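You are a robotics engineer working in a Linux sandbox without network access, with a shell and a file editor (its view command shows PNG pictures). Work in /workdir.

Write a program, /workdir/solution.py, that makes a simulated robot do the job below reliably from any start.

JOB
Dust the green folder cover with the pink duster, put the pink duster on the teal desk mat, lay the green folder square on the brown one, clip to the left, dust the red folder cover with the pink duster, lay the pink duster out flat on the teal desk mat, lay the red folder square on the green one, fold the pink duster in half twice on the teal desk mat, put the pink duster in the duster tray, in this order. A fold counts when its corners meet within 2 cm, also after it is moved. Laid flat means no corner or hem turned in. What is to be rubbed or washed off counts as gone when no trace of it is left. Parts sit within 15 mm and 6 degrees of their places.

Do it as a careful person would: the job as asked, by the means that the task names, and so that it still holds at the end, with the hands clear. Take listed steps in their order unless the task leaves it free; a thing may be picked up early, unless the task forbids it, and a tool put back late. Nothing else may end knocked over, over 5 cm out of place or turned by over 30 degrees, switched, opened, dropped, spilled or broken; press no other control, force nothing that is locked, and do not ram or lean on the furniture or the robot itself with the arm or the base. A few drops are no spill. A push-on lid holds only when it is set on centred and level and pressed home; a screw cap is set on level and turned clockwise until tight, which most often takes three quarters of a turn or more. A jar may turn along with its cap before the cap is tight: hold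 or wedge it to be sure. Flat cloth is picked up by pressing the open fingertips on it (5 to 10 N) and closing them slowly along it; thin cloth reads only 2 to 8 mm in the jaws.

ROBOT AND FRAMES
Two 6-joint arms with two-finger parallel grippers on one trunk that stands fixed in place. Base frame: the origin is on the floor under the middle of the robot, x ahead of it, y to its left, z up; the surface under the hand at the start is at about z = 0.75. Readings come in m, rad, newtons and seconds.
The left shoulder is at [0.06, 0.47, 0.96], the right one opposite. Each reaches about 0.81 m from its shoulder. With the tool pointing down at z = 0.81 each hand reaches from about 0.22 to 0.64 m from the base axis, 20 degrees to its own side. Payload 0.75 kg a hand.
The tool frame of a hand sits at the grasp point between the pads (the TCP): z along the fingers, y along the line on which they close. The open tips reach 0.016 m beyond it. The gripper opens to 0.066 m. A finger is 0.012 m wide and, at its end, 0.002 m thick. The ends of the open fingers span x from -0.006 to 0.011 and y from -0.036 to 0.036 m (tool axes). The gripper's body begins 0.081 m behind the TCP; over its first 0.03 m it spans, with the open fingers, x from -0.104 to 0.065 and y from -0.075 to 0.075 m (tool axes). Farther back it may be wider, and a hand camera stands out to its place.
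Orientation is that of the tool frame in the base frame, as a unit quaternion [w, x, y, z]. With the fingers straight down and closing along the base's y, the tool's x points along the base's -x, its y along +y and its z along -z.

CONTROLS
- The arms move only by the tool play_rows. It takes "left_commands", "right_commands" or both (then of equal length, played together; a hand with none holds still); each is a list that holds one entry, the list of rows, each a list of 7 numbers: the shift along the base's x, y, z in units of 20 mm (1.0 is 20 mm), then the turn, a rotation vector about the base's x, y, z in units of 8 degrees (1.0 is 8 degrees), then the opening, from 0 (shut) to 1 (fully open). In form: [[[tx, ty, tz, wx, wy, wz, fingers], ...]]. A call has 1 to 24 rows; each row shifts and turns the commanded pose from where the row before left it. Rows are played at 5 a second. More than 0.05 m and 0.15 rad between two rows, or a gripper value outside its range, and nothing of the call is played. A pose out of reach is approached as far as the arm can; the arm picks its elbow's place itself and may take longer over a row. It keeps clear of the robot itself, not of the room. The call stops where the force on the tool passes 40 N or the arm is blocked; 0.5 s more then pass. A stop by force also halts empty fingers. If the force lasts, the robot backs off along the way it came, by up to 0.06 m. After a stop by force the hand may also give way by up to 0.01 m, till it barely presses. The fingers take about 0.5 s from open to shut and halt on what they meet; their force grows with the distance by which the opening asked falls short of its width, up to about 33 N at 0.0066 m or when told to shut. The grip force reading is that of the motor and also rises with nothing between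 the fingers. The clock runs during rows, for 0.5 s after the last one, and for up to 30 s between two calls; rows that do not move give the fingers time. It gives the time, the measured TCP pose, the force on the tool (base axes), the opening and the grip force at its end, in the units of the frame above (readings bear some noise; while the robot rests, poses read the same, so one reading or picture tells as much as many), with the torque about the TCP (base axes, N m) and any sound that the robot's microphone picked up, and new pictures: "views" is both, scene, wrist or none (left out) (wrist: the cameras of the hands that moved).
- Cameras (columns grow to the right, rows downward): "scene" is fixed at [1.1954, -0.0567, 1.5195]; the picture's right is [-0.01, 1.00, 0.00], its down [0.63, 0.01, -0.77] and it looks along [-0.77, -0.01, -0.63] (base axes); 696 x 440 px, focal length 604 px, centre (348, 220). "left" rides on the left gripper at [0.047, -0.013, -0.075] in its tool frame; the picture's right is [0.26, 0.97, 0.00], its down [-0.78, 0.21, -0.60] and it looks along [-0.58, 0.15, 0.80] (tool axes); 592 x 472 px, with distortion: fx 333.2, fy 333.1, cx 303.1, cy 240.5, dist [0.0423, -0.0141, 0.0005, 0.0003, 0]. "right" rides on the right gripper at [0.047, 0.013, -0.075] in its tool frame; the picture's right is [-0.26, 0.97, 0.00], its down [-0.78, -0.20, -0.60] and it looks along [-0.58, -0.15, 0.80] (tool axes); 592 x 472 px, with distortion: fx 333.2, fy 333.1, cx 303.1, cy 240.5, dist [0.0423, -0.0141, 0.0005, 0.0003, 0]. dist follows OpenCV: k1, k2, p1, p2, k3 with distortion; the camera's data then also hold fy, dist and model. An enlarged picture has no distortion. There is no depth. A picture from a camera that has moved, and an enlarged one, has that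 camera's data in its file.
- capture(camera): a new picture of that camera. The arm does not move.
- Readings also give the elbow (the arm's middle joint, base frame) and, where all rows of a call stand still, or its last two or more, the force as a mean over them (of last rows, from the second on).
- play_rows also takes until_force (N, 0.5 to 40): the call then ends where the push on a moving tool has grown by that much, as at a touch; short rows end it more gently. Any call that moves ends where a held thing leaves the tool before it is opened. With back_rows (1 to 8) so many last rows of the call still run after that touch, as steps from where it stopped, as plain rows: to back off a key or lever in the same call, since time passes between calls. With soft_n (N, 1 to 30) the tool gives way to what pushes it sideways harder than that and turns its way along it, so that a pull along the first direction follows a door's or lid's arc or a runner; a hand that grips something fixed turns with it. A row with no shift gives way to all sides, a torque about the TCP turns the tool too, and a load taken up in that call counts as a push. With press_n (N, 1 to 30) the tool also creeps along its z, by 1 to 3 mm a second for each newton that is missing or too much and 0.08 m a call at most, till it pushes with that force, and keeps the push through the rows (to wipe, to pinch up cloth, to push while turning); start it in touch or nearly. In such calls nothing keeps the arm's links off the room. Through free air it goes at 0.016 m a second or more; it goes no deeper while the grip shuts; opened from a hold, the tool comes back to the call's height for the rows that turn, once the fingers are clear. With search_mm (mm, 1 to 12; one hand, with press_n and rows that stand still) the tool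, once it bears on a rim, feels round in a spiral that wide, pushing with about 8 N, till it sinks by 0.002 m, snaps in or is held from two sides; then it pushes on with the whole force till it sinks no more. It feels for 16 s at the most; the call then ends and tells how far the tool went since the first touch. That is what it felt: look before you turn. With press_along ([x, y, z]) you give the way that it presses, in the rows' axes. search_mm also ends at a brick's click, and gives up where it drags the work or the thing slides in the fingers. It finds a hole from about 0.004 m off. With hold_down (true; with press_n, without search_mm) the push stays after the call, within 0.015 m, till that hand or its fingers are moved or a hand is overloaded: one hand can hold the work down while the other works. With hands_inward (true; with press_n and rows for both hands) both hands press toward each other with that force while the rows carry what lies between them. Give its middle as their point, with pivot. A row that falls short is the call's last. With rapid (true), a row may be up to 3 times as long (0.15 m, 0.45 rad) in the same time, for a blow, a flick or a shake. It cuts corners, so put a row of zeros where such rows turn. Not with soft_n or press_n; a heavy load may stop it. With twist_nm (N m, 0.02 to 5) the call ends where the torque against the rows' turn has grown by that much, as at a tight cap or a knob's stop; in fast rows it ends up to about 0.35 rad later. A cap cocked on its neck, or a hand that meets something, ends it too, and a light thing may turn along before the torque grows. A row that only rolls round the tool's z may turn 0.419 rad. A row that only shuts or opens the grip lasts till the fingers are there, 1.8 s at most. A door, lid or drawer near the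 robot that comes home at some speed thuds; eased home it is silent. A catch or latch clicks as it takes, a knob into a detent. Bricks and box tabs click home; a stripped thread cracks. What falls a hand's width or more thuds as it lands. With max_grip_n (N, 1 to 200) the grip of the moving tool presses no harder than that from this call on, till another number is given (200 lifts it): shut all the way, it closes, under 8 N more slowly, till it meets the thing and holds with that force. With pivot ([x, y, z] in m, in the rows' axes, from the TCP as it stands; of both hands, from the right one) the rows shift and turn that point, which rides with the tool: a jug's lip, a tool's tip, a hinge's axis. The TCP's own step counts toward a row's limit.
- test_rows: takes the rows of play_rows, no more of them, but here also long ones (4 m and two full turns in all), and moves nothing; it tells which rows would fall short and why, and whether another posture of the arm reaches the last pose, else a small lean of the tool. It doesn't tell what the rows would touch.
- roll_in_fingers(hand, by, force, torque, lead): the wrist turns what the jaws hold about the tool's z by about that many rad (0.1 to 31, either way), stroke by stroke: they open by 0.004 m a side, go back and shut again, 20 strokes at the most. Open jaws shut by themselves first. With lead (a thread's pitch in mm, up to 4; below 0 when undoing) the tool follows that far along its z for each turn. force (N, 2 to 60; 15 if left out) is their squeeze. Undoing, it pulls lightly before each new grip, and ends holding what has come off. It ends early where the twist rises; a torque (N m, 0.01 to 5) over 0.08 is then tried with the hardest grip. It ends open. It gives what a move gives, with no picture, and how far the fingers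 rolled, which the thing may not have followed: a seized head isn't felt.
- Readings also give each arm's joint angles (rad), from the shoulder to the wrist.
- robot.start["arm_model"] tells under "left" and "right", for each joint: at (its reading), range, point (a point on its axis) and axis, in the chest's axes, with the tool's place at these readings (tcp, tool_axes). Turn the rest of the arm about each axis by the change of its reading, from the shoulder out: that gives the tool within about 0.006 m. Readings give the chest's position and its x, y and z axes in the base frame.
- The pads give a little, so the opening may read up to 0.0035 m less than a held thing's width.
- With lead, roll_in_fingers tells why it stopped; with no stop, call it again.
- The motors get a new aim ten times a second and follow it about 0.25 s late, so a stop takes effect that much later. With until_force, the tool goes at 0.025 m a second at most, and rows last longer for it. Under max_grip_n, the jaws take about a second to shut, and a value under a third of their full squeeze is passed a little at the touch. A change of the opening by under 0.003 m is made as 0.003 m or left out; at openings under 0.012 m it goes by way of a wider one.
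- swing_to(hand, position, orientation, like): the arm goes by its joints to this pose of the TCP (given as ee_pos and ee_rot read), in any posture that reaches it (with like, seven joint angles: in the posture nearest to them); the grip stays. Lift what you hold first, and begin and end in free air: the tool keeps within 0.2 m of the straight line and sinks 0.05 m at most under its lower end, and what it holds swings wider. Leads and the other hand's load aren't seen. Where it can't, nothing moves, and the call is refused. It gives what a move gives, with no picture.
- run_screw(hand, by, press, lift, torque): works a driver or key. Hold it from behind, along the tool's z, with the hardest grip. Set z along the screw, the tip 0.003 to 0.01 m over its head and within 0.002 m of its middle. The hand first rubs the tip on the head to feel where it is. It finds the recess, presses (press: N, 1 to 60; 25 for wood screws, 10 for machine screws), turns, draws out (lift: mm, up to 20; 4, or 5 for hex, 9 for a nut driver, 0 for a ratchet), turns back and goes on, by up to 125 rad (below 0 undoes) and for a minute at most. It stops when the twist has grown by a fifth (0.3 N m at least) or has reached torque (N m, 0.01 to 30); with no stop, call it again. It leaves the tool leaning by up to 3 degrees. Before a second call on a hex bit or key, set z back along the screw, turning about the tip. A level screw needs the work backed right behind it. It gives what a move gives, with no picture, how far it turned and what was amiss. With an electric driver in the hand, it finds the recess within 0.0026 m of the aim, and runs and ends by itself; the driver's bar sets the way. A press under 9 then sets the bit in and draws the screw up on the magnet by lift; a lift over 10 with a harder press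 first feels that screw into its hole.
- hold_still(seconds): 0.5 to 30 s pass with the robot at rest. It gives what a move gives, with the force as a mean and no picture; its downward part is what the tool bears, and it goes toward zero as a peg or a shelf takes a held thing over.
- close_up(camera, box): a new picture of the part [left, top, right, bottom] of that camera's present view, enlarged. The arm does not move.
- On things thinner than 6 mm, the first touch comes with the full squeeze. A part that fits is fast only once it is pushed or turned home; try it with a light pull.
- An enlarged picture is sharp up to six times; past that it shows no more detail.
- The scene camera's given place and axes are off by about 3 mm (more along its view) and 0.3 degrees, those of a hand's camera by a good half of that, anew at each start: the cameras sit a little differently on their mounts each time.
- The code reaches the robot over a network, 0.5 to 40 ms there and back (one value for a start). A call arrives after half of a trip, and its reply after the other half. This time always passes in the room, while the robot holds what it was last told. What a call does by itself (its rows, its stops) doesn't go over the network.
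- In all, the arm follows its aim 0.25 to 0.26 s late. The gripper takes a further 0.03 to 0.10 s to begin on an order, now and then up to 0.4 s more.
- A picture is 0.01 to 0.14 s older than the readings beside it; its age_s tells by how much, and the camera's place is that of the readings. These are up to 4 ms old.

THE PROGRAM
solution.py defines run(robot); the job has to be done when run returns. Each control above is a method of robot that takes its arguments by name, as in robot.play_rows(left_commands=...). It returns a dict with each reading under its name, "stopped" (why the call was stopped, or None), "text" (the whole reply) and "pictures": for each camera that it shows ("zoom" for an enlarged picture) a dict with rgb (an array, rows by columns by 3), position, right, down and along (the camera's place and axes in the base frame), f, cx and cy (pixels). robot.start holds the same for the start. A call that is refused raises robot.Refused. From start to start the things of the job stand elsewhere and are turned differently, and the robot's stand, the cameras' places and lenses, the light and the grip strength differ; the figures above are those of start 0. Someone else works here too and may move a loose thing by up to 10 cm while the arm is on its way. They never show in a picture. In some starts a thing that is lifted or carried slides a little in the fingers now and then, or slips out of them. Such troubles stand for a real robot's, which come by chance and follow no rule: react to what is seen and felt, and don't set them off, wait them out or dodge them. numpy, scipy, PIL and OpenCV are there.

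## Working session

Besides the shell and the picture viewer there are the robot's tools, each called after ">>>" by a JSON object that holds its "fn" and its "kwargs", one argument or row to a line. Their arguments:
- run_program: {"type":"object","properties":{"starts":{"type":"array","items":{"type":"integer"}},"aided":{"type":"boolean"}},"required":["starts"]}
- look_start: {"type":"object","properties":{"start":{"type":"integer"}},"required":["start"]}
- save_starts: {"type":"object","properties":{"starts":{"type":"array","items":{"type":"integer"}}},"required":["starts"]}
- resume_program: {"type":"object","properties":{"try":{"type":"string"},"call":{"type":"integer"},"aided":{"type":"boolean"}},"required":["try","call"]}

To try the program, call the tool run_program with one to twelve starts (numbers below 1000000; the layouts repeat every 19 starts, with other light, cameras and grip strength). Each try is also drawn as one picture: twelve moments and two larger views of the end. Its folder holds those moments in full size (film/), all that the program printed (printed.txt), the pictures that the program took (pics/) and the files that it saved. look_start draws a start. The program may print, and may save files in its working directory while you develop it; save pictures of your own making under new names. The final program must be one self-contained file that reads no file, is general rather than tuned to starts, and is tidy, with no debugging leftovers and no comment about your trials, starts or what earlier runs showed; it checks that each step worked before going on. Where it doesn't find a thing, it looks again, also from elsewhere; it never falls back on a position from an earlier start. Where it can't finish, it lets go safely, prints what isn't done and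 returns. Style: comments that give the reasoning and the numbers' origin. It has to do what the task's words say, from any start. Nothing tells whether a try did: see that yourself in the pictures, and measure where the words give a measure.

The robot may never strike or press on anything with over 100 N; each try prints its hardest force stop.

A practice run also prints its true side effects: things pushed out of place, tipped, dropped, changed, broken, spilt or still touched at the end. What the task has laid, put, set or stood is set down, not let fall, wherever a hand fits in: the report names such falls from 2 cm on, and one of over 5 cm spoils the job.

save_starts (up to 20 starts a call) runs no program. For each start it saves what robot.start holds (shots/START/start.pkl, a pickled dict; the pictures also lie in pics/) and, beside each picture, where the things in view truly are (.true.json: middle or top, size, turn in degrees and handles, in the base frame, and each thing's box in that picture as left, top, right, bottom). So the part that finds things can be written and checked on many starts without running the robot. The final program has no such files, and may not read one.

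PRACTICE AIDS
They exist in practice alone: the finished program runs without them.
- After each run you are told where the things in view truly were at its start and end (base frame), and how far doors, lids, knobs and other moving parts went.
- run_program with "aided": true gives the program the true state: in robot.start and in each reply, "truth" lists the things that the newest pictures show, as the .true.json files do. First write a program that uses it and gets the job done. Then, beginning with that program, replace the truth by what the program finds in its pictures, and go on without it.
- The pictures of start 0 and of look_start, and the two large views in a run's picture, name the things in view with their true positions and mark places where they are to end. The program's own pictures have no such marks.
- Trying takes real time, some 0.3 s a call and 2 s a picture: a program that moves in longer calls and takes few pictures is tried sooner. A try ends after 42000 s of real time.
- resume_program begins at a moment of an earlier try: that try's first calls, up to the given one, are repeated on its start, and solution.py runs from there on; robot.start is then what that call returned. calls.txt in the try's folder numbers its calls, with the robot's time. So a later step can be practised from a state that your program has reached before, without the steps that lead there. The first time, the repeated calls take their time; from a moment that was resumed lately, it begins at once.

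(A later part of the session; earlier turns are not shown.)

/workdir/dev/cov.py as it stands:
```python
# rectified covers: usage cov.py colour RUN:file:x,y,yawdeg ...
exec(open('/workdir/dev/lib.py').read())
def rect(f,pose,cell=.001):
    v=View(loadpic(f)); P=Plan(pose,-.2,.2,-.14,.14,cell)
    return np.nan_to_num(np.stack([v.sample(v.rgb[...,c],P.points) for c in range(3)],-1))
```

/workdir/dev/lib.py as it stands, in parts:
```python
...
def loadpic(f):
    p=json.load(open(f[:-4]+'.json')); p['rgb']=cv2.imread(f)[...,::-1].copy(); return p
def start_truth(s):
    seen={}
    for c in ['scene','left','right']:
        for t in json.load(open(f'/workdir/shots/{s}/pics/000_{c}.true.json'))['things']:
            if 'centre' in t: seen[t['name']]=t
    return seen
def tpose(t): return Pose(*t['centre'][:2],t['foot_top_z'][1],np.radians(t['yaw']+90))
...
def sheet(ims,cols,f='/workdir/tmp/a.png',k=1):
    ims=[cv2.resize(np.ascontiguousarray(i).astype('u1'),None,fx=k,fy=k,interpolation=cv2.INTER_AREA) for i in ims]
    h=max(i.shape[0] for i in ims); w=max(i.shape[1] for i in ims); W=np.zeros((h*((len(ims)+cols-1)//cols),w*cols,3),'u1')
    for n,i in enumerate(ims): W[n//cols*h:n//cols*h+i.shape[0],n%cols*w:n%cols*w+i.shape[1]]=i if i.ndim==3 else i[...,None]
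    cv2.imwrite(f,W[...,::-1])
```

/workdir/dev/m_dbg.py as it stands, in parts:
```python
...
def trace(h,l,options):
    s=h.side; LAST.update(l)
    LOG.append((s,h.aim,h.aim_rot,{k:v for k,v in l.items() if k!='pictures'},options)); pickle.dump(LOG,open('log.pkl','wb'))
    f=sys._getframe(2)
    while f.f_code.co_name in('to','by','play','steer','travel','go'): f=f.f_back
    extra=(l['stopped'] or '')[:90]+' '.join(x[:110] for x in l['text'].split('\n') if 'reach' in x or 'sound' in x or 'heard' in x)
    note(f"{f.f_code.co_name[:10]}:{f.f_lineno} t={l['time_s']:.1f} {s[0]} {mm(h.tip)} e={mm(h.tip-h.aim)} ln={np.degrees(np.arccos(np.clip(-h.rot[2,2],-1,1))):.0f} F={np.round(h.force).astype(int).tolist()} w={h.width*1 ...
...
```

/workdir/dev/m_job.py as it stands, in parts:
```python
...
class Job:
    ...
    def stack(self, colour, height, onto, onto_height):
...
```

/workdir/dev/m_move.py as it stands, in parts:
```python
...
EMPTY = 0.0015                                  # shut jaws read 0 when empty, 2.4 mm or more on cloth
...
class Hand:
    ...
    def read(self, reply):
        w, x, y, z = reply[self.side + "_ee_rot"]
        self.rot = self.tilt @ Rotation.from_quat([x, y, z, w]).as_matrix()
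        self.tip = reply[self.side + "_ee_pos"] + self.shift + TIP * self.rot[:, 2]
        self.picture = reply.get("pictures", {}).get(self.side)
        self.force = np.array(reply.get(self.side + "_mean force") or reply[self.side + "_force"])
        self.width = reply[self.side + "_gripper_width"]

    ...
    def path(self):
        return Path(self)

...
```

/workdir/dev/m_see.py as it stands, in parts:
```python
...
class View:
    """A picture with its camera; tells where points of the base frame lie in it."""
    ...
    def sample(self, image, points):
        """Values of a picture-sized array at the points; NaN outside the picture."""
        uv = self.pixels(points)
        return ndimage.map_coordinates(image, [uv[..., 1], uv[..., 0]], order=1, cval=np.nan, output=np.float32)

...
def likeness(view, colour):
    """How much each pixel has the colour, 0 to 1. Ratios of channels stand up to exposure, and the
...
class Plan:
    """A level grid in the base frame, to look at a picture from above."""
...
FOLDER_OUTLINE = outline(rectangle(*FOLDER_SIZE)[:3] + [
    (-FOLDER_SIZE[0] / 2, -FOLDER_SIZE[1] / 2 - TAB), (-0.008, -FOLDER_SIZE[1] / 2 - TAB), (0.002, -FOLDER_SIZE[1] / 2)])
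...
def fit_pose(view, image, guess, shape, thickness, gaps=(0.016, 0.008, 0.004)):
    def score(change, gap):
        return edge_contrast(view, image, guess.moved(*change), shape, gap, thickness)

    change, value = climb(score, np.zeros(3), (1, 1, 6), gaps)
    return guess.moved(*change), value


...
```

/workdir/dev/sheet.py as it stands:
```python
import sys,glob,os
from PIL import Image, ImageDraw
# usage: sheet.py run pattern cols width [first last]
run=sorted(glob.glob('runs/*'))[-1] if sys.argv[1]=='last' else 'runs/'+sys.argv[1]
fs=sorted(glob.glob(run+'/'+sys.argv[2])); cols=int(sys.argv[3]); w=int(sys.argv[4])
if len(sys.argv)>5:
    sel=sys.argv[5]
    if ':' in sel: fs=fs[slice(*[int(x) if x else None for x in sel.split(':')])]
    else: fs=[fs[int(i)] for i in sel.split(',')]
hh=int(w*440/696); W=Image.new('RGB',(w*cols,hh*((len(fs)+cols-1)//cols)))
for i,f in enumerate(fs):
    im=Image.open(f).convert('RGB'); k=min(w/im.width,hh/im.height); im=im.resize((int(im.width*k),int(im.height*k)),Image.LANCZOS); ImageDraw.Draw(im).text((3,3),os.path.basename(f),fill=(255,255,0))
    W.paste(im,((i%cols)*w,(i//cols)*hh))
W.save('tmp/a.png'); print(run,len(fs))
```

View /workdir/tmp/a.png

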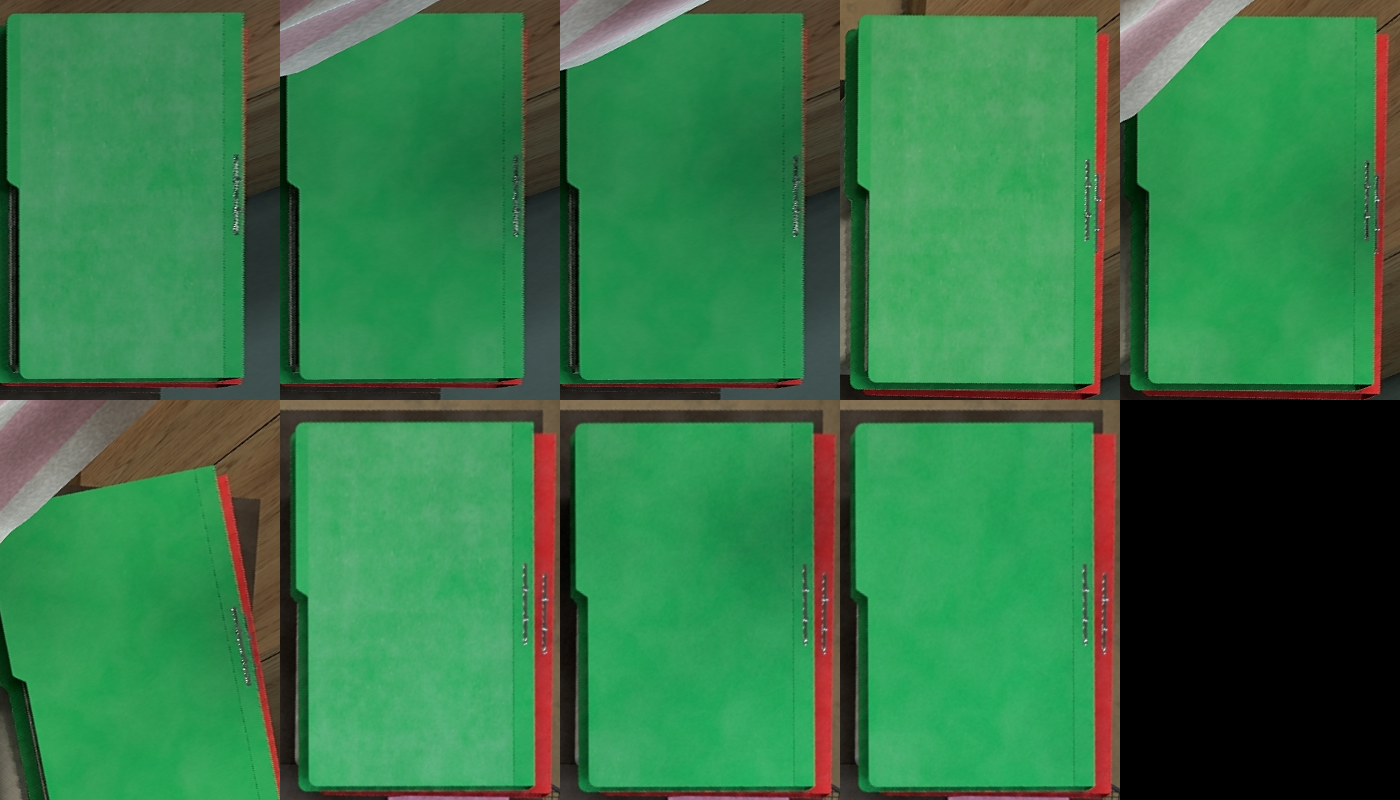

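```bash
cd /workdir; python - <<'E'
import re,glob
exec(open('/workdir/dev/cov.py').read())
def cells(f,pose):
    v=View(loadpic(f)); pose,_=fit_pose(v,likeness(v,'green'),pose,FOLDER_OUTLINE,.014)
    P=Plan(pose,-.18,.18,-.112,.092,.001); im=np.stack([v.sample(v.rgb[...,c],P.points) for c in range(3)],-1)
    r=im[...,0]/im[...,1]; return r
ims=[]
for s,fs in ((2,['006','033','050']),(8,['006','033']),(11,['006','046','057'])):
    pose=tpose(start_truth(s)['green folder'])
    R=[cells(f'/workdir/runs/012_start{s}/pics/{f}_zoom.png',pose) for f in fs]
    for a,b in zip(R,R[1:]):
        d=cv2.GaussianBlur(np.nan_to_num(a-b),(0,0),3); ims.append(np.clip(128+d*800,0,255))
    ims.append(np.clip((cv2.GaussianBlur(np.nan_to_num(R[-1]),(0,0),2)-.1)*800,0,255))
    d=(R[0]-R[1])[:360,:204].reshape(10,36,6,34).mean((1,3)); print(s); print((d.T*100).round().astype(int))
sheet(ims,8)
E
```

```text
2
[[-69 -17  11  11  12  13  12  13  10   3]
 [-53  12  13  13  14  15  16  12  10   5]
 [-19  12  13  12  12  14  12  15  14  10]
 [ 12  14  15  13  12  15  14  19  20  19]
 [ 16  16  19  15  11  12  13  13  12  15]
 [  7  13  17  15  11   7  15  15  12   5]]
8
[[-71 -45   8  13  14  18  17  17  13   4]
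 [-42   9  14  14  15  16  17  12  10   5]
 [  8  12  14  13  13  14  13  17  15  12]
 [ 18  15  17  14  13  16  14  20  21  20]
 [ 17  17  20  16  12  14  15  14  13  15]
 [  6  13  17  16  13  14  20  17  14   5]]
11
[[ 5 11 13 13 13 14 14 14 11  2]
 [12 15 14 13 15 16 16 12 11 11]
 [15 13 14 13 13 14 13 16 16 16]
 [17 16 17 15 13 16 14 20 20 19]
 [17 18 22 17 12 13 14 14 12 17]
 [ 8 15 19 18 14 13 18 16 16 14]]
```

View /workdir/tmp/a.png

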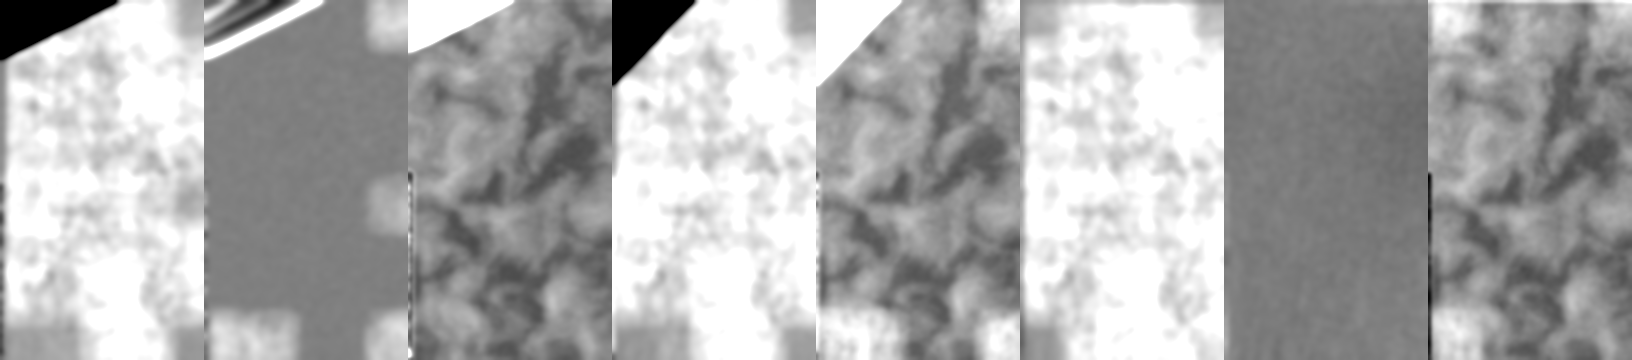

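```bash
cd /workdir; cat > dev/rel2.py <<'E'
import sys,re,numpy as np
run=sys.argv[1]; tags=sys.argv[2].split(',')
for s in sys.argv[3:]:
    print('==',s); on=False
    for l in open(f'/workdir/runs/{run}_start{s}/trace.txt'):
        if l.startswith('###'):
            on=on or 'first_fold' in l
            if on: print(l.strip()[:30])
        if not on: continue
        m=re.match(r'## (\w+) (\[\[.*\]\]) (\S+)',l)
        if m and m[1] in tags:
            o=np.array([int(x) for x in re.findall(r'-?\d+',m[2])]).reshape(4,3); g=max(np.linalg.norm((a-b)[:2]) for a in o for b in o)
            print(f'  {m[1]:8s} c2={o[2].tolist()} c1-c2={(o[1]-o[2]).tolist()} c3-c2={(o[3]-o[2]).tolist()} c0-c2={(o[0]-o[2]).tolist()} c0-c3={(o[0]-o[3]).tolist()} {g:.0f}'.replace(', ',' '))
        elif l.startswith('# off') and l.split()[2] in tags or l.startswith('## spine'): print('     ',l.strip())
E
python dev/rel2.py 012 fold1,lifted,dragged,placed,fold2,up,draped,end 3 6 9 13
```

```text
== 3
###  first_fold (np.float64(0.
      # off lifted left [9, -3, 34] w 2.4
      # off lifted right [8, 1, 47] w 2.4
  lifted   c2=[579 -280 757] c1-c2=[-247 -4 55] c3-c2=[-11 282 0] c0-c2=[-257 277 40] c0-c3=[-246 -5 40] 378
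  placed   c2=[308 -280 758] c1-c2=[16 4 18] c3-c2=[-14 294 3] c0-c2=[4 281 18] c0-c3=[18 -13 15] 294
  fold1    c2=[308 -281 760] c1-c2=[6 0 6] c3-c2=[-14 295 0] c0-c2=[-13 286 11] c0-c3=[1 -9 11] 296
###  second_fold ()
      # off lifted right [-3, -21, 28] w 5.1
  lifted   c2=[308 -281 760] c1-c2=[9 10 7] c3-c2=[-9 289 23] c0-c2=[-8 281 35] c0-c3=[1 -8 12] 289
  dragged  c2=[308 -265 759] c1-c2=[9 10 8] c3-c2=[-9 260 107] c0-c2=[-8 241 127] c0-c3=[1 -19 20] 260
      # off placed right [1, 0, 0] w 5.1
  placed   c2=[308 -265 759] c1-c2=[9 9 7] c3-c2=[13 13 22] c0-c2=[19 0 24] c0-c3=[6 -13 2] 19
  fold2    c2=[308 -265 759] c1-c2=[8 9 6] c3-c2=[10 13 18] c0-c2=[17 -3 9] c0-c3=[7 -16 -9] 17
###  into_tray ()
      ## spine [60, 150, 1]
      # off lifted left [15, -21, 26] w 9.3
  lifted   c2=[307 -263 757] c1-c2=[9 9 7] c3-c2=[10 22 19] c0-c2=[17 -4 10] c0-c3=[7 -26 -9] 27
  up       c2=[346 -209 785] c1-c2=[9 -27 23] c3-c2=[13 -30 53] c0-c2=[22 -33 24] c0-c3=[9 -3 -29] 40
  draped   c2=[366 304 757] c1-c2=[-5 -15 9] c3-c2=[12 -22 20] c0-c2=[-13 -29 11] c0-c3=[-25 -7 -9] 32
  end      c2=[381 306 757] c1-c2=[-5 -15 9] c3-c2=[12 -23 20] c0-c2=[-13 -29 10] c0-c3=[-25 -6 -10] 32
###  jog ()
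== 6
###  first_fold (np.float64(0.
      # off lifted left [9, -5, 41] w 2.5
      # off lifted right [10, -1, 45] w 2.5
  lifted   c2=[584 -341 757] c1-c2=[-243 -1 53] c3-c2=[-3 292 0] c0-c2=[-248 282 49] c0-c3=[-245 -10 49] 379
  placed   c2=[313 -322 757] c1-c2=[12 -7 20] c3-c2=[-3 296 2] c0-c2=[8 284 22] c0-c3=[11 -12 20] 303
  fold1    c2=[313 -322 759] c1-c2=[-2 -7 5] c3-c2=[-3 296 0] c0-c2=[-8 288 8] c0-c3=[-5 -8 8] 303
###  second_fold ()
      # off lifted right [0, -30, 37] w 4.1
  lifted   c2=[313 -322 760] c1-c2=[-1 -2 6] c3-c2=[0 280 34] c0-c2=[-6 273 39] c0-c3=[-6 -7 5] 282
  dragged  c2=[306 -249 759] c1-c2=[-1 -2 6] c3-c2=[6 261 107] c0-c2=[-3 245 117] c0-c3=[-9 -16 10] 263
      # off placed right [1, -1, 0] w 4.1
  placed   c2=[306 -249 758] c1-c2=[-1 -2 5] c3-c2=[-6 18 29] c0-c2=[-12 8 20] c0-c3=[-6 -10 -9] 21
  fold2    c2=[305 -250 757] c1-c2=[3 -21 0] c3-c2=[-12 2 19] c0-c2=[-12 -12 8] c0-c3=[0 -14 -11] 27
###  into_tray ()
      ## spine [63, 148, 4]
      # off lifted left [7, -19, 21] w 9.2
  lifted   c2=[306 -250 757] c1-c2=[2 -21 0] c3-c2=[-13 5 18] c0-c2=[-13 -12 8] c0-c3=[0 -17 -10] 30
  up       c2=[314 -197 809] c1-c2=[11 -24 -12] c3-c2=[-4 -37 31] c0-c2=[2 -30 -2] c0-c3=[6 7 -33] 37
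== 9
###  first_fold (np.float64(0.
      # off lifted left [5, 1, 25] w 0.0
      # off lifted right [10, 1, 44] w 2.4
  lifted   c2=[585 -337 757] c1-c2=[-260 12 31] c3-c2=[-8 240 1] c0-c2=[-266 280 0] c0-c3=[-258 40 -1] 386
      # off lifted left [11, -2, 21] w 2.7
  lifted   c2=[585 -337 757] c1-c2=[-259 12 35] c3-c2=[-8 240 1] c0-c2=[-244 273 30] c0-c3=[-236 33 29] 366
  placed   c2=[314 -327 760] c1-c2=[13 -8 19] c3-c2=[-21 293 -1] c0-c2=[-3 279 20] c0-c3=[18 -14 21] 303
  fold1    c2=[314 -327 760] c1-c2=[7 -7 -2] c3-c2=[-22 293 -2] c0-c2=[-24 284 8] c0-c3=[-2 -9 10] 301
###  second_fold ()
      # off lifted right [2, -25, 36] w 2.0
  lifted   c2=[314 -327 760] c1-c2=[6 -6 -2] c3-c2=[-21 292 -3] c0-c2=[-21 252 47] c0-c3=[0 -40 50] 299
      # off lifted right [-2, -25, 38] w 2.7
  lifted   c2=[314 -326 760] c1-c2=[6 -4 0] c3-c2=[-22 292 -3] c0-c2=[-26 254 41] c0-c3=[-4 -38 44] 297
      # off lifted right [0, -24, 33] w 3.4
  lifted   c2=[314 -326 759] c1-c2=[3 4 6] c3-c2=[-23 286 -1] c0-c2=[-16 247 48] c0-c3=[7 -39 49] 287
      # off lifted right [-5, -20, 36] w 0.0
  lifted   c2=[314 -326 759] c1-c2=[2 5 6] c3-c2=[-23 286 -2] c0-c2=[-21 289 4] c0-c3=[2 3 6] 290
== 13
###  first_fold (np.float64(-0
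      # off lifted left [1, 3, 30] w 3.4
      # off lifted right [3, 4, 34] w 3.2
  lifted   c2=[684 -235 757] c1-c2=[-250 0 44] c3-c2=[-6 293 0] c0-c2=[-259 291 31] c0-c3=[-253 -2 31] 390
  placed   c2=[415 -282 759] c1-c2=[14 -6 25] c3-c2=[-12 297 -1] c0-c2=[1 287 16] c0-c3=[13 -10 17] 304
  fold1    c2=[415 -282 759] c1-c2=[0 -7 5] c3-c2=[-12 297 -1] c0-c2=[-14 289 7] c0-c3=[-2 -8 8] 304
###  second_fold ()
      # off lifted right [-4, -15, 23] w 4.2
  lifted   c2=[415 -281 759] c1-c2=[2 6 7] c3-c2=[-8 281 31] c0-c2=[-7 274 40] c0-c3=[1 -7 9] 281
  dragged  c2=[415 -281 759] c1-c2=[2 6 7] c3-c2=[-5 218 120] c0-c2=[-2 213 130] c0-c3=[3 -5 10] 218
      # off placed right [-3, 0, 0] w 4.2
  placed   c2=[415 -281 758] c1-c2=[2 5 6] c3-c2=[4 -1 25] c0-c2=[6 -10 27] c0-c3=[2 -9 2] 16
  fold2    c2=[415 -280 757] c1-c2=[1 4 6] c3-c2=[0 -2 19] c0-c2=[3 -16 8] c0-c3=[3 -14 -11] 20
###  into_tray ()
      ## spine [61, 155, 3]
```

```bash
cd /workdir; python dev/rel2.py 012 end,jog 3 | tail -4; awk '/###  into_tray/{f=1} f' runs/012_start3/trace.txt | grep -v "^## \(look\|down\|shut\)\|park" | cut -c1-130 | tail -32; ls runs/012_start3/pics | grep png | tail -24 | tr '\n' ' '; python dev/sheet.py 012_start3 'pics/*zoom.png' 4 450 -- 2>/dev/null; python dev/sheet.py 012_start3 'pics/*zoom.png' 4 450 -16:
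```

```text
  end      c2=[381 306 757] c1-c2=[-5 -15 9] c3-c2=[12 -23 20] c0-c2=[-13 -29 10] c0-c3=[-25 -6 -10] 32
###  jog ()
  jog      c2=[409 312 757] c1-c2=[-6 -14 9] c3-c2=[11 -22 20] c0-c2=[-13 -28 10] c0-c3=[-24 -6 -10] 31
  jog      c2=[423 336 757] c1-c2=[-33 -2 12] c3-c2=[-18 -8 23] c0-c2=[-42 -13 11] c0-c3=[-24 -5 -12] 44
# off down left [1, -1, 15] w 50.4
pinch:615 t=170.6 l [391 -142 768] e=[9 0 -16] ln=31 F=[-4 10 8] w=9.9 g=25 
# off shut left [13, -15, 5] w 9.9
pinch:621 t=172.0 l [393 -148 789] e=[2 6 -24] ln=32 F=[-3 5 -4] w=9.3 g=24 
# off lifted left [15, -21, 26] w 9.3
## lifted [[324 -267 767] [316 -254 764] [307 -263 757] [317 -241 776]] 0.24 0.816
into_tray:909 t=174.4 l [401 -202 938] e=[8 2 -35] ln=53 F=[0 2 -5] w=9.3 g=24 
## up [[368 -242 809] [355 -236 808] [346 -209 785] [359 -239 838]] 0.13 0.967
drape:667 t=178.0 l [349 216 922] e=[1 -5 -2] ln=30 F=[10 -5 -1] w=9.0 g=23 
## hang [[327 274 782] [334 289 785] [382 288 768] [323 276 812]] 0.11 0.936
drape:670 t=180.6 l [461 221 783] e=[-4 -6 2] ln=30 F=[-12 3 5] w=9.0 g=24 
drape:672 t=181.6 l [481 222 779] e=[-5 -11 7] ln=30 F=[-14 2 8] w=9.3 g=25 
## draped [[353 275 768] [361 289 766] [366 304 757] [378 282 777]] 0.25 0.806
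let_go:635 t=183.8 l [506 230 846] e=[-5 -5 -17] ln=30 F=[-2 0 -4] w=49.8 g=0 
## end [[368 277 767] [376 291 766] [381 306 757] [393 283 777]] 0.27 0.804
###  jog ()
push:739 t=191.7 l [346 309 801] e=[2 -3 9] ln=2 F=[2 -1 3] w=0.0 g=19 
push:740 t=193.1 l [345 311 768] e=[3 -4 7] ln=0 F=[1 1 2] w=0.0 g=19 
push:741 t=193.8 l [343 312 759] e=[2 -4 9] ln=0 F=[1 1 13] w=0.0 g=19 
push:743 t=194.8 l [353 310 759] e=[-4 -7 11] ln=0 F=[-11 2 15] w=0.0 g=18 
push:743 t=195.9 l [376 310 759] e=[-3 -10 13] ln=0 F=[-10 1 18] w=0.0 g=19 
push:743 t=196.8 l [388 311 759] e=[-2 -13 15] ln=1 F=[-11 0 21] w=0.0 g=19 
push:744 t=198.2 l [356 322 830] e=[-4 -1 -4] ln=2 F=[-1 1 -4] w=0.0 g=19 
## jog [[396 284 767] [403 298 766] [409 312 757] [420 290 777]] 0.27 0.804
push:739 t=202.4 l [431 262 800] e=[2 -1 8] ln=1 F=[2 -1 2] w=0.0 g=19 
push:740 t=203.5 l [430 263 770] e=[3 -2 9] ln=0 F=[-1 1 7] w=0.0 g=19 
push:741 t=204.5 l [431 263 768] e=[4 -3 20] ln=0 F=[-10 6 24] w=0.0 g=19 
push:743 t=205.4 l [434 262 767] e=[10 -20 30] ln=2 F=[-2 -3 36] w=0.0 g=19 
push:743 t=206.8 l [436 278 767] e=[18 -38 35] ln=3 F=[8 -14 32] w=0.0 g=19 
push:743 t=207.7 l [433 296 767] e=[24 -37 35] ln=1 F=[11 -14 32] w=0.0 g=19 
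push:744 t=209.1 l [406 301 819] e=[-4 -2 -3] ln=7 F=[-1 2 -4] w=0.0 g=19 
## jog [[381 323 768] [390 334 769] [423 336 757] [405 328 780]] 0.25 0.8
139_right.png 140_zoom.png 142_zoom.png 145_right.png 146_zoom.png 148_right.png 149_zoom.png 152_zoom.png 153_scene.png 154_zoom.png 155_zoom.png 156_zoom.png 157_left.png 158_zoom.png 162_zoom.png 165_zoom.png 166_left.png 167_zoom.png 169_zoom.png 171_zoom.png 175_zoom.png 178_zoom.png 187_zoom.png 196_zoom.png runs/012_start3 16
```

View /workdir/tmp/a.png

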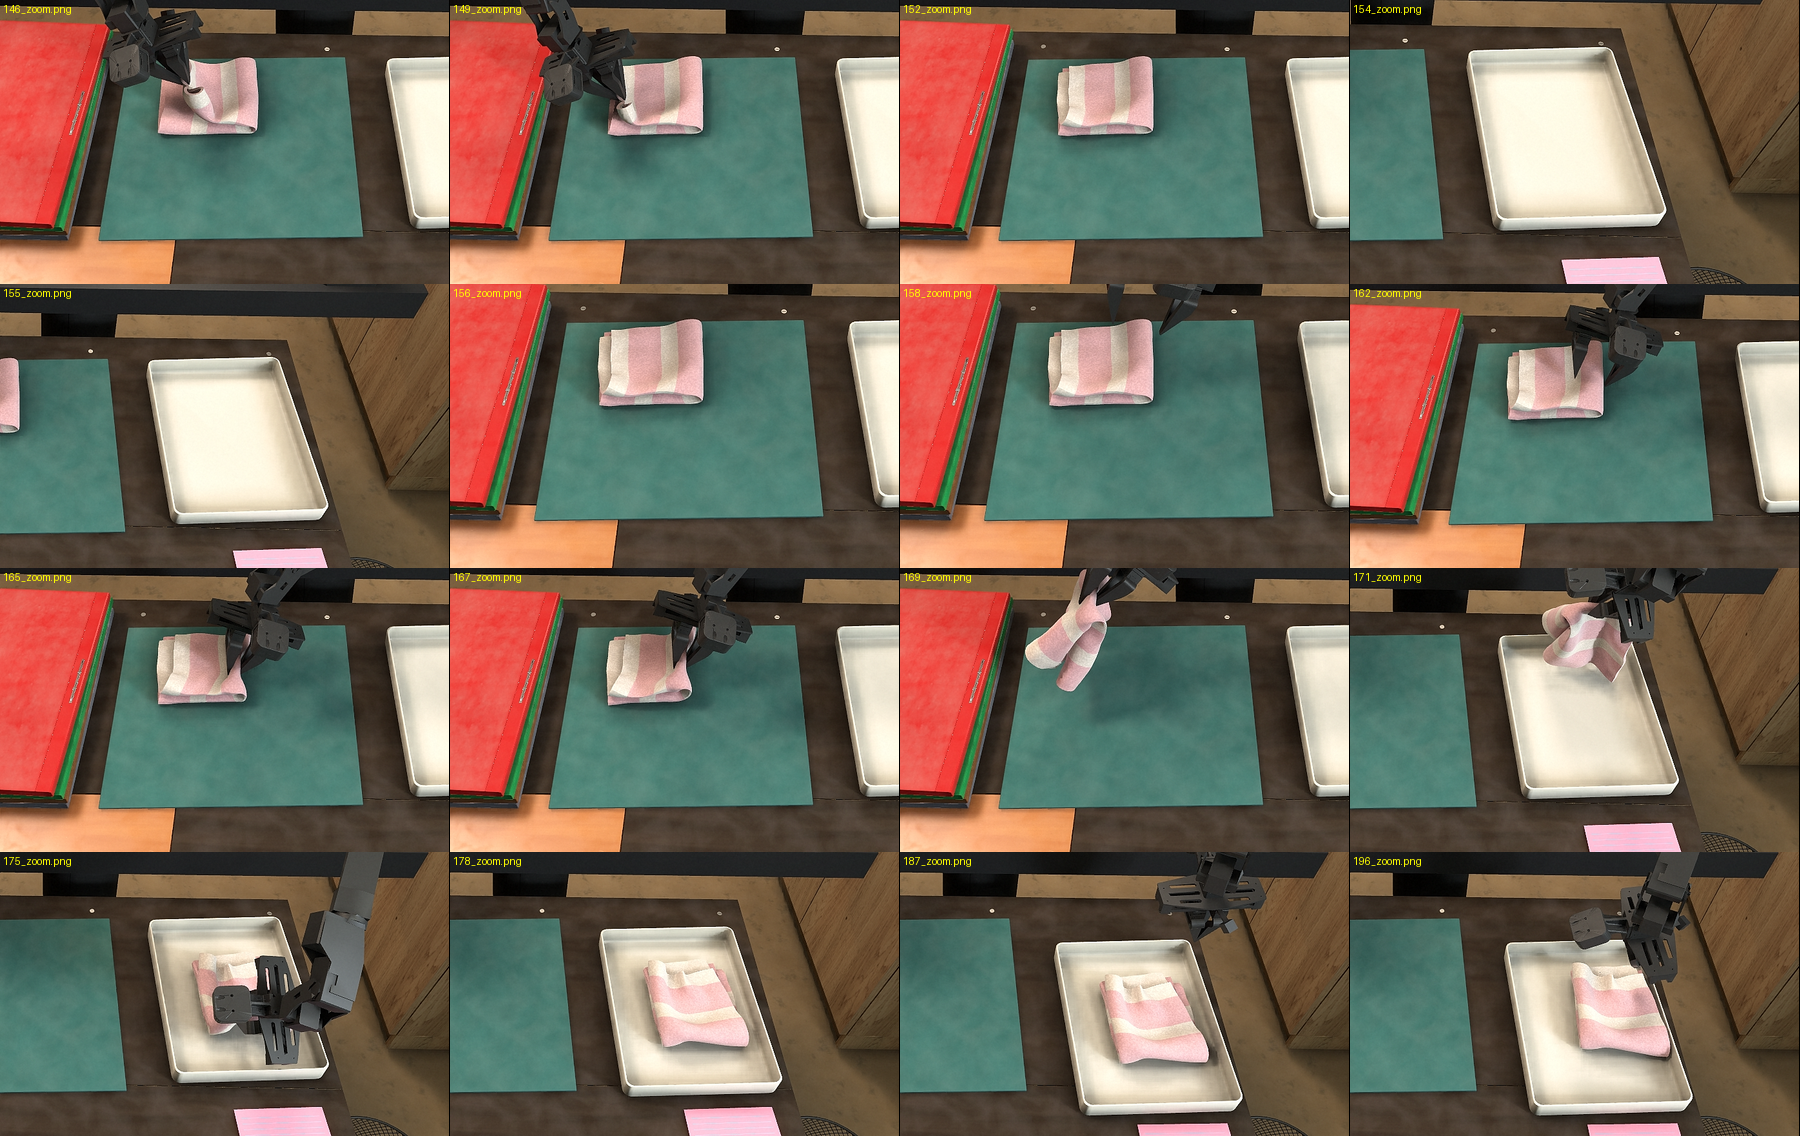

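```bash
cd /workdir; sed -n '/def transfer/,$p' dev/t9.py | cut -c1-250 | head -50; for s in 0 1 2 9 10 13 16; do echo == $s; awk '/gaps2/{f=1} f' runs/011_start$s/trace.txt | grep "^shut\|^## \(gaps\|after\|test\|hang\|end\|laid\)" | cut -c1-100 | head -12; done
```

```text
== 0
## gaps2 [[-2, 1, -5], [5, 8, 6], [4, -11, 10], [-7, 1, -11]] 19
shut:499 t=68.5 l [456 17 766] e=[5 13 -13] ln=20 F=[-11 16 12] w=8.4 g=26 
## after [[404 29 787] [416 25 808] [413 19 800] [399 36 777]] 0.24 0.808
## test [[406 -6 845] [418 -11 867] [413 -17 858] [401 1 835]] 0.21 0.867
## hang [[407 -38 964] [414 -38 988] [410 -49 978] [406 -27 955]] 0.14 0.988
## hang [[396 169 987] [407 164 1009] [401 156 998] [394 183 979]] 0.11 1.009
## laid [[398 321 836] [408 314 862] [404 308 852] [393 322 827]] 0.25 0.862
## end [[395 324 822] [406 340 831] [400 323 836] [388 323 818]] 0.27 0.852
## gaps3 [[-2, -4, -5], [9, 13, 4], [3, -5, 9], [-9, -5, -9]] 25
== 1
## gaps2 [[-11, 0, -4], [12, 9, 4], [13, -3, 10], [-14, -7, -9]] 31
shut:499 t=64.6 l [463 31 768] e=[8 13 -11] ln=28 F=[-11 14 12] w=2.4 g=23 
## after [[372 46 765] [406 46 787] [401 38 784] [369 39 759]] 0.27 0.787
## test [[372 46 765] [410 13 846] [403 -5 843] [369 39 759]] 0.27 0.847
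shut:499 t=74.9 l [462 19 766] e=[4 10 -29] ln=28 F=[-10 10 6] w=6.4 g=20 
## after [[386 45 779] [412 39 786] [407 30 783] [369 39 760]] 0.27 0.786
## test [[385 15 826] [411 4 842] [406 -6 837] [369 39 759]] 0.26 0.842
shut:499 t=85.6 l [479 10 761] e=[7 12 -35] ln=28 F=[-13 16 10] w=7.2 g=16 
## after [[403 45 765] [424 34 778] [423 20 775] [388 39 759]] 0.27 0.795
## test [[417 27 801] [432 1 826] [427 -25 833] [401 26 793]] 0.21 0.834
## hang [[430 -8 909] [420 -40 946] [382 -89 843] [474 -15 875]] 0.15 0.959
## hang [[419 232 929] [396 203 964] [350 137 852] [447 212 888]] 0.17 0.979
== 2
## gaps2 [[3, 1, -1], [12, 7, 13], [-4, -22, 14], [-12, 14, -26]] 37
shut:499 t=82.3 l [422 -11 765] e=[7 14 -21] ln=18 F=[-11 18 11] w=9.8 g=28 
## after [[400 -4 786] [416 3 790] [392 -8 790] [375 25 760]] 0.25 0.798
## test [[403 -39 846] [413 -34 857] [389 -54 847] [379 -6 824]] 0.2 0.857
## hang [[402 -70 970] [411 -61 981] [312 -117 824] [380 -44 943]] 0.13 0.981
## hang [[442 194 976] [454 199 988] [348 150 820] [420 227 952]] 0.15 0.988
## laid [[436 330 842] [448 335 854] [350 177 816] [405 354 816]] 0.32 0.857
## end [[429 345 834] [443 355 846] [350 179 816] [392 355 819]] 0.34 0.858
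## gaps3 [[26, 36, 5], [40, 46, 17], [-53, -130, -13], [-11, 46, -10]] 199
== 9
## gaps2 [[2, 8, -5], [1, 2, 5], [4, -2, 10], [-6, -7, -9]] 17
shut:499 t=62.9 l [384 -103 767] e=[12 11 -20] ln=23 F=[-7 16 8] w=6.8 g=22 
## after [[362 -85 781] [350 -99 793] [357 -105 798] [331 -74 758]] 0.26 0.8
## test [[360 -115 809] [348 -128 819] [355 -132 826] [331 -74 757]] 0.26 0.83
shut:499 t=73.3 l [389 -120 766] e=[9 9 -31] ln=26 F=[-8 17 12] w=7.5 g=22 
## after [[361 -107 780] [350 -124 769] [355 -119 774] [367 -95 765]] 0.25 0.797
## test [[353 -138 806] [348 -166 791] [349 -159 799] [361 -127 794]] 0.21 0.819
## hang [[351 -178 941] [355 -211 921] [356 -211 928] [358 -169 919]] 0.14 0.953
## hang [[419 81 972] [413 61 940] [418 52 950] [408 83 965]] 0.11 0.972
## laid [[419 234 843] [407 201 830] [412 207 829] [405 240 829]] 0.24 0.859
## end [[409 263 824] [402 213 833] [409 234 828] [398 256 816]] 0.26 0.856
## gaps3 [[5, 22, -1], [-2, -28, 8], [5, -7, 3], [-6, 15, -9]] 50
== 10
## gaps2 [[7, -3, -6], [9, 10, 9], [-1, -13, 9], [-17, 6, -12]] 26
shut:499 t=80.0 l [403 -154 767] e=[6 6 -18] ln=37 F=[-3 9 7] w=3.2 g=22 
## after [[362 -142 771] [368 -142 792] [348 -147 779] [344 -130 781]] 0.25 0.798
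## test [[350 -135 763] [364 -169 832] [347 -186 826] [331 -124 757]] 0.26 0.832
shut:499 t=90.7 l [405 -160 764] e=[10 9 -32] ln=43 F=[-7 18 12] w=6.8 g=21 
## after [[361 -146 771] [363 -151 793] [347 -157 777] [347 -132 757]] 0.25 0.793
## test [[360 -171 792] [361 -171 814] [344 -186 801] [357 -150 774]] 0.24 0.814
shut:499 t=100.7 l [399 -172 768] e=[0 0 0] ln=50 F=[4 -13 7] w=37.4 g=0 left hand out of reach appr
## after [[350 -159 778] [352 -159 796] [334 -179 777] [339 -147 764]] 0.26 0.796
## test [[349 -187 822] [350 -185 841] [330 -213 824] [346 -167 807]] 0.22 0.843
## hang [[354 -218 949] [352 -212 966] [310 -230 810] [369 -198 930]] 0.17 0.977
## hang [[339 20 989] [339 15 1008] [282 -25 831] [282 -17 826]] 0.14 1.008
== 13
## gaps2 [[-6, -2, -4], [12, 13, 1], [5, -1, 12], [-12, -11, -8]] 34
shut:499 t=66.5 l [528 22 766] e=[7 13 -16] ln=23 F=[-11 14 10] w=4.9 g=14 
## after [[474 50 765] [500 41 796] [494 37 792] [457 39 760]] 0.27 0.796
## test [[472 51 762] [493 5 839] [486 0 833] [457 40 759]] 0.26 0.839
shut:499 t=77.5 l [543 11 764] e=[11 18 -33] ln=26 F=[-13 16 11] w=6.3 g=13 
## after [[501 37 781] [511 21 798] [493 8 773] [482 34 781]] 0.26 0.8
## test [[504 17 809] [501 -7 825] [491 -11 786] [472 42 757]] 0.27 0.825
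shut:499 t=88.9 l [562 -8 764] e=[12 15 -33] ln=31 F=[-9 13 9] w=8.7 g=23 
## after [[511 21 791] [534 2 802] [504 -2 777] [499 38 757]] 0.26 0.802
## test [[503 -11 819] [528 -26 827] [499 -38 811] [525 14 757]] 0.23 0.827
== 16
## gaps2 [[3, 8, -5], [-2, 3, 5], [-3, -16, 9], [1, 6, -11]] 25
shut:499 t=63.1 l [418 11 764] e=[8 11 -20] ln=31 F=[-8 13 11] w=6.6 g=24 
## after [[374 16 784] [369 12 787] [365 6 782] [373 25 775]] 0.25 0.787
## test [[372 -19 826] [369 -26 830] [363 -34 819] [370 -12 820]] 0.21 0.83
## hang [[382 -56 987] [379 -65 992] [375 -76 982] [380 -52 982]] 0.12 0.992
## hang [[388 177 991] [385 168 995] [381 158 984] [386 181 986]] 0.11 0.995
## laid [[377 340 841] [372 335 845] [367 328 838] [374 347 831]] 0.24 0.849
## end [[380 352 822] [371 345 834] [367 331 834] [376 351 816]] 0.25 0.851
## gaps3 [[7, 7, -4], [-2, 0, 8], [-6, -14, 8], [3, 6, -10]] 25
```

```bash
cd /workdir
for s in 6 3; do echo "=== $s"; awk '/###  stack \(.red/{f=1} /###  first/{f=0} f' runs/012_start$s/trace.txt | grep -v '^  \|^Trace\|^$\|^park\|^step\|## [a-z]* \(grey\|brown\)' | cut -c1-112 | head -34; done; echo; for s in 6 10; do echo == $s; awk '/###  stack \(.green/{f=1} /###  (dust|stack) \(.red/{f=0} f' runs/012_start$s/trace.txt | grep "^put_f\|^## \(find\|carr\|lower\|squ\)\|^push" | cut -c1-130 | head -16; done
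```

```text
=== 6
###  stack ('red', 0.799, 'green', 0.792)
## find red [416, 201, 799] -0.9 0.67
push:739 t=105.1 l [419 340 830] e=[1 0 3] ln=1 F=[2 -1 3] w=66.1 g=0 
push:740 t=106.2 l [419 340 805] e=[2 1 4] ln=0 F=[2 0 3] w=66.1 g=0 
push:741 t=107.1 l [418 339 792] e=[2 0 4] ln=0 F=[2 0 2] w=66.1 g=0 
push:743 t=108.0 l [414 332 789] e=[-2 7 1] ln=1 F=[-6 5 3] w=66.1 g=0 
push:743 t=109.4 l [417 298 791] e=[-3 6 0] ln=0 F=[-8 5 1] w=66.1 g=0 
push:743 t=110.3 l [418 283 792] e=[-3 6 -1] ln=0 F=[-7 6 2] w=66.1 g=0 
push:744 t=111.6 l [416 307 873] e=[-5 0 -10] ln=1 F=[0 0 -5] w=66.1 g=0 
## find red [415, 154, 799] -3.1 0.74
## find green [384, -550, 792] 3.4 0.64
pick_folde:750 t=118.3 r [320 -43 905] e=[0 0 0] ln=53 F=[-2 -6 2] w=59.6 g=0 right hand out of reach approached
pick_folde:750 t=119.0 r [322 -39 902] e=[0 0 0] ln=54 F=[-3 -6 2] w=59.6 g=0 right hand out of reach approached
pick_folde:750 t=119.7 r [324 -33 892] e=[0 0 0] ln=55 F=[-4 -5 2] w=59.6 g=0 right hand out of reach approached
pick_folde:750 t=120.5 r [326 -30 881] e=[0 0 0] ln=56 F=[-3 -6 2] w=59.6 g=0 right hand out of reach approached
pick_folde:751 t=121.4 r [330 -20 865] e=[0 0 0] ln=56 F=[-3 -4 2] w=59.6 g=0 right hand out of reach approached
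pick_folde:751 t=122.1 r [333 -13 856] e=[0 0 0] ln=57 F=[-3 -5 2] w=59.6 g=0 right hand out of reach approached
pick_folde:751 t=122.8 r [336 -8 850] e=[0 0 0] ln=57 F=[-2 -6 4] w=59.6 g=0 right hand out of reach approached 
pick_folde:751 t=123.5 r [338 -6 845] e=[0 0 0] ln=57 F=[-3 -6 4] w=59.6 g=0 right hand out of reach approached 
pick_folde:751 t=124.3 r [341 -1 837] e=[0 0 0] ln=57 F=[-4 -5 3] w=59.6 g=0 right hand out of reach approached 
pick_folde:752 t=125.2 r [346 7 830] e=[0 0 0] ln=57 F=[-4 -6 4] w=59.6 g=0 right hand out of reach approached a
pick_folde:752 t=125.9 r [349 14 823] e=[0 0 0] ln=58 F=[-4 -5 4] w=59.6 g=0 right hand out of reach approached 
pick_folde:752 t=126.6 r [350 17 820] e=[0 0 0] ln=58 F=[-5 -5 3] w=59.6 g=0 right hand out of reach approached 
pick_folde:752 t=127.5 r [354 24 814] e=[0 0 0] ln=58 F=[-5 -6 4] w=59.6 g=0 right hand out of reach approached 
pick_folde:752 t=128.3 r [356 28 811] e=[0 0 0] ln=58 F=[-4 -5 4] w=59.6 g=0 right hand out of reach approached 
pick_folde:753 t=129.2 r [360 34 804] e=[0 0 0] ln=58 F=[-3 -4 4] w=59.6 g=0 right hand out of reach approached 
pick_folde:753 t=129.9 r [362 36 802] e=[0 0 0] ln=58 F=[-4 -6 4] w=59.6 g=0 right hand out of reach approached 
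pick_folde:753 t=130.6 r [365 40 800] e=[0 0 0] ln=58 F=[-4 -6 3] w=59.6 g=0 right hand out of reach approached 
pick_folde:753 t=131.4 r [366 43 797] e=[0 0 0] ln=58 F=[-6 -5 4] w=59.6 g=0 right hand out of reach approached 
## tab red f [414, 160, 792] -3.0 0
## tab duste [412, 151, 767] -3.0 0
pick_folde:759 t=132.9 r [371 44 798] e=[0 0 0] ln=58 F=[-4 -8 3] w=32.8 g=0 right hand out of reach approached 
pick_folde:759 t=134.1 r [373 46 800] e=[0 0 0] ln=58 F=[-4 -8 4] w=29.0 g=0 right hand out of reach approached 
pick_folde:759 t=134.8 r [374 48 801] e=[0 0 0] ln=58 F=[-2 -6 1] w=28.8 g=0 right hand out of reach approached 
=== 3
###  stack ('red', 0.799, 'green', 0.792)
## find red [433, 246, 799] 3.6 0.76
push:739 t=55.8 l [421 381 831] e=[-3 -3 4] ln=1 F=[2 -1 4] w=66.0 g=0 
push:740 t=56.9 l [427 383 804] e=[-1 -4 4] ln=0 F=[2 -1 2] w=66.0 g=0 
push:741 t=57.9 l [424 385 792] e=[-1 -3 4] ln=0 F=[1 0 2] w=66.0 g=0 
push:743 t=58.8 l [421 375 787] e=[-5 2 -1] ln=1 F=[-8 3 3] w=66.0 g=0 
push:743 t=60.1 l [427 348 792] e=[-5 7 -1] ln=0 F=[-8 5 4] w=66.0 g=0 
push:743 t=61.3 l [429 329 792] e=[-4 8 -1] ln=0 F=[-5 4 4] w=66.0 g=0 
push:744 t=62.6 l [424 349 876] e=[-7 -1 -7] ln=1 F=[0 0 -3] w=66.0 g=0 
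## find red [436, 204, 799] 2.2 0.79
## find green [425, -475, 792] -0.7 0.59
pick_folde:750 t=68.9 r [362 26 836] e=[0 -6 2] ln=59 F=[-1 -4 4] w=60.0 g=0 
pick_folde:751 t=70.4 r [376 62 810] e=[-1 -8 -2] ln=58 F=[-5 -8 4] w=60.0 g=0 
pick_folde:752 t=71.8 r [393 93 791] e=[0 -8 -4] ln=59 F=[-6 -9 5] w=60.0 g=0 
pick_folde:753 t=72.7 r [400 109 783] e=[-1 -7 -3] ln=59 F=[-4 -9 4] w=60.0 g=0 
## tab red f [440, 208, 792] 2.0 0
## tab duste [437, 225, 767] 3.0 0
pick_folde:759 t=77.7 r [401 146 897] e=[2 -11 -28] ln=57 F=[0 0 -5] w=14.7 g=33 
## raised red f [441, 235, 848] 2.0 29
## raised duste [437, 225, 767] 3.0 0
pick_folde:764 t=78.9 r [395 150 927] e=[-5 -7 -48] ln=55 F=[1 0 -10] w=13.8 g=33 
put_folder:770 t=84.2 r [380 -556 982] e=[-5 3 3] ln=59 F=[-6 6 -5] w=14.1 g=33 
## carried green [429, -474, 785] -1.0 0
## carried red f [426, -477, 923] -3.0 36
put_folder:772 t=85.4 r [386 -564 945] e=[-3 -2 4] ln=58 F=[0 -2 0] w=14.1 g=33 
put_folder:773 t=86.7 r [385 -559 925] e=[-2 -2 8] ln=59 F=[1 -3 3] w=13.8 g=33 
put_folder:779 t=90.8 r [383 -592 789] e=[-3 7 7] ln=60 F=[-3 5 4] w=43.8 g=0 
put_folder:780 t=91.5 r [384 -595 787] e=[-2 10 1] ln=59 F=[1 0 -5] w=44.1 g=1 
## lowered green [429, -474, 785] -1.0 0
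## lowered red f [431, -498, 799] -3.0 0
put_folder:782 t=94.3 r [383 -674 883] e=[-2 10 -3] ln=59 F=[-1 1 -4] w=57.0 g=0 
## find red [426, -500, 806] -3.3 0.6
## square green [429, -474, 785] -1.0 0
## square red f [431, -498, 799] -3.0 0

== 6
## find green [410, 163, 813] -1.3 0.74
## find brown [418, -532, 778] 0.7 0.48
put_folder:770 t=43.6 r [364 24 983] e=[0 0 0] ln=58 F=[6 11 -7] w=13.9 g=32 right hand out of reach approached as far as the arm 
put_folder:770 t=44.3 r [363 12 984] e=[0 0 0] ln=58 F=[6 12 -7] w=13.9 g=32 right hand out of reach approached as far as the arm 
put_folder:770 t=45.0 r [363 3 984] e=[0 0 0] ln=58 F=[7 11 -7] w=13.9 g=32 right hand out of reach approached as far as the arm c
put_folder:770 t=50.4 r [378 -611 1013] e=[-1 6 28] ln=62 F=[-4 7 -4] w=14.9 g=32 
## carried green [402, -511, 930] 16.0 39
## carried brown [430, -525, 771] 1.0 0
## carried grey  [430, -525, 757] 0.0 0
put_folder:772 t=52.1 r [382 -619 937] e=[1 4 32] ln=59 F=[1 0 1] w=13.7 g=32 
put_folder:773 t=53.3 r [380 -615 915] e=[1 6 34] ln=59 F=[0 0 3] w=13.7 g=32 
put_folder:779 t=56.8 r [377 -656 782] e=[-1 8 40] ln=64 F=[-8 10 18] w=43.4 g=0 
put_folder:780 t=57.8 r [379 -657 780] e=[-2 7 27] ln=59 F=[3 -6 -5] w=43.4 g=0 
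## lowered green [399, -516, 785] 13.0 0
## lowered brown [430, -525, 771] 1.0 0
## lowered grey  [430, -525, 757] 0.0 0
== 10
## find green [381, 88, 813] 1.3 0.59
## find brown [428, -580, 778] 1.0 0.36
put_folder:770 t=61.5 r [339 30 959] e=[0 0 0] ln=54 F=[7 11 -6] w=17.3 g=27 right hand out of reach approached as far as the arm 
put_folder:770 t=62.2 r [338 20 965] e=[0 0 0] ln=55 F=[8 12 -7] w=17.3 g=27 right hand out of reach approached as far as the arm 
put_folder:770 t=63.0 r [339 9 969] e=[0 0 0] ln=56 F=[6 11 -7] w=17.3 g=27 right hand out of reach approached as far as the arm c
put_folder:770 t=63.7 r [338 3 971] e=[0 0 0] ln=57 F=[7 12 -8] w=17.6 g=28 right hand out of reach approached as far as the arm c
put_folder:770 t=69.1 r [393 -663 1009] e=[3 1 25] ln=63 F=[-4 9 -5] w=17.6 g=27 
## carried green [398, -570, 945] 27.0 37
## carried brown [430, -575, 771] 1.0 0
## carried grey  [430, -575, 757] 0.0 0
put_folder:772 t=70.9 r [390 -668 936] e=[3 -3 31] ln=59 F=[0 -2 0] w=17.3 g=27 
put_folder:773 t=72.0 r [389 -665 912] e=[2 -3 30] ln=59 F=[0 -3 1] w=17.3 g=28 
put_folder:779 t=75.5 r [393 -705 790] e=[4 -2 44] ln=64 F=[-4 3 20] w=45.4 g=7 heard: thud
put_folder:780 t=76.3 r [393 -706 792] e=[6 -4 38] ln=59 F=[3 -8 9] w=44.6 g=5 
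## lowered green [386, -551, 800] 22.0 6
## lowered brown [430, -575, 771] 1.0 0
```

```bash
cd /workdir; ls runs/012_start13/pics | grep png | tr '\n' ' '; python - <<'E'
from PIL import Image, ImageDraw
import glob,os
fs=[f for f in sorted(glob.glob('/workdir/runs/012_start13/pics/*.png')) if 'left' in f or 'right' in f][2:]
print(len(fs))
fs=fs[-18:]
W=Image.new('RGB',(6*320,3*256))
for i,f in enumerate(fs):
    im=Image.open(f).convert('RGB'); im.thumbnail((320,256)); ImageDraw.Draw(im).text((3,3),os.path.basename(f),fill=(255,255,0)); W.paste(im,(i%6*320,i//6*256))
W.save('tmp/a.png')
E
```

```text
000_left.png 000_right.png 000_scene.png 002_scene.png 003_zoom.png 004_left.png 004_right.png 007_scene.png 008_zoom.png 009_scene.png 010_zoom.png 011_right.png 016_zoom.png 019_zoom.png 025_scene.png 026_zoom.png 037_zoom.png 038_scene.png 039_zoom.png 040_right.png 045_zoom.png 048_zoom.png 051_zoom.png 052_zoom.png 053_left.png 053_right.png 055_zoom.png 061_zoom.png 062_left.png 062_right.png 063_zoom.png 067_left.png 068_right.png 069_zoom.png 071_left.png 072_right.png 073_zoom.png 075_left.png 075_right.png 077_zoom.png 080_zoom.png 082_zoom.png 083_right.png 084_zoom.png 089_zoom.png 091_zoom.png 092_right.png 094_zoom.png 096_zoom.png 098_right.png 099_zoom.png 101_right.png 103_zoom.png 106_zoom.png 107_scene.png 108_zoom.png 109_zoom.png 110_zoom.png 111_left.png 112_zoom.png 117_zoom.png 19
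```

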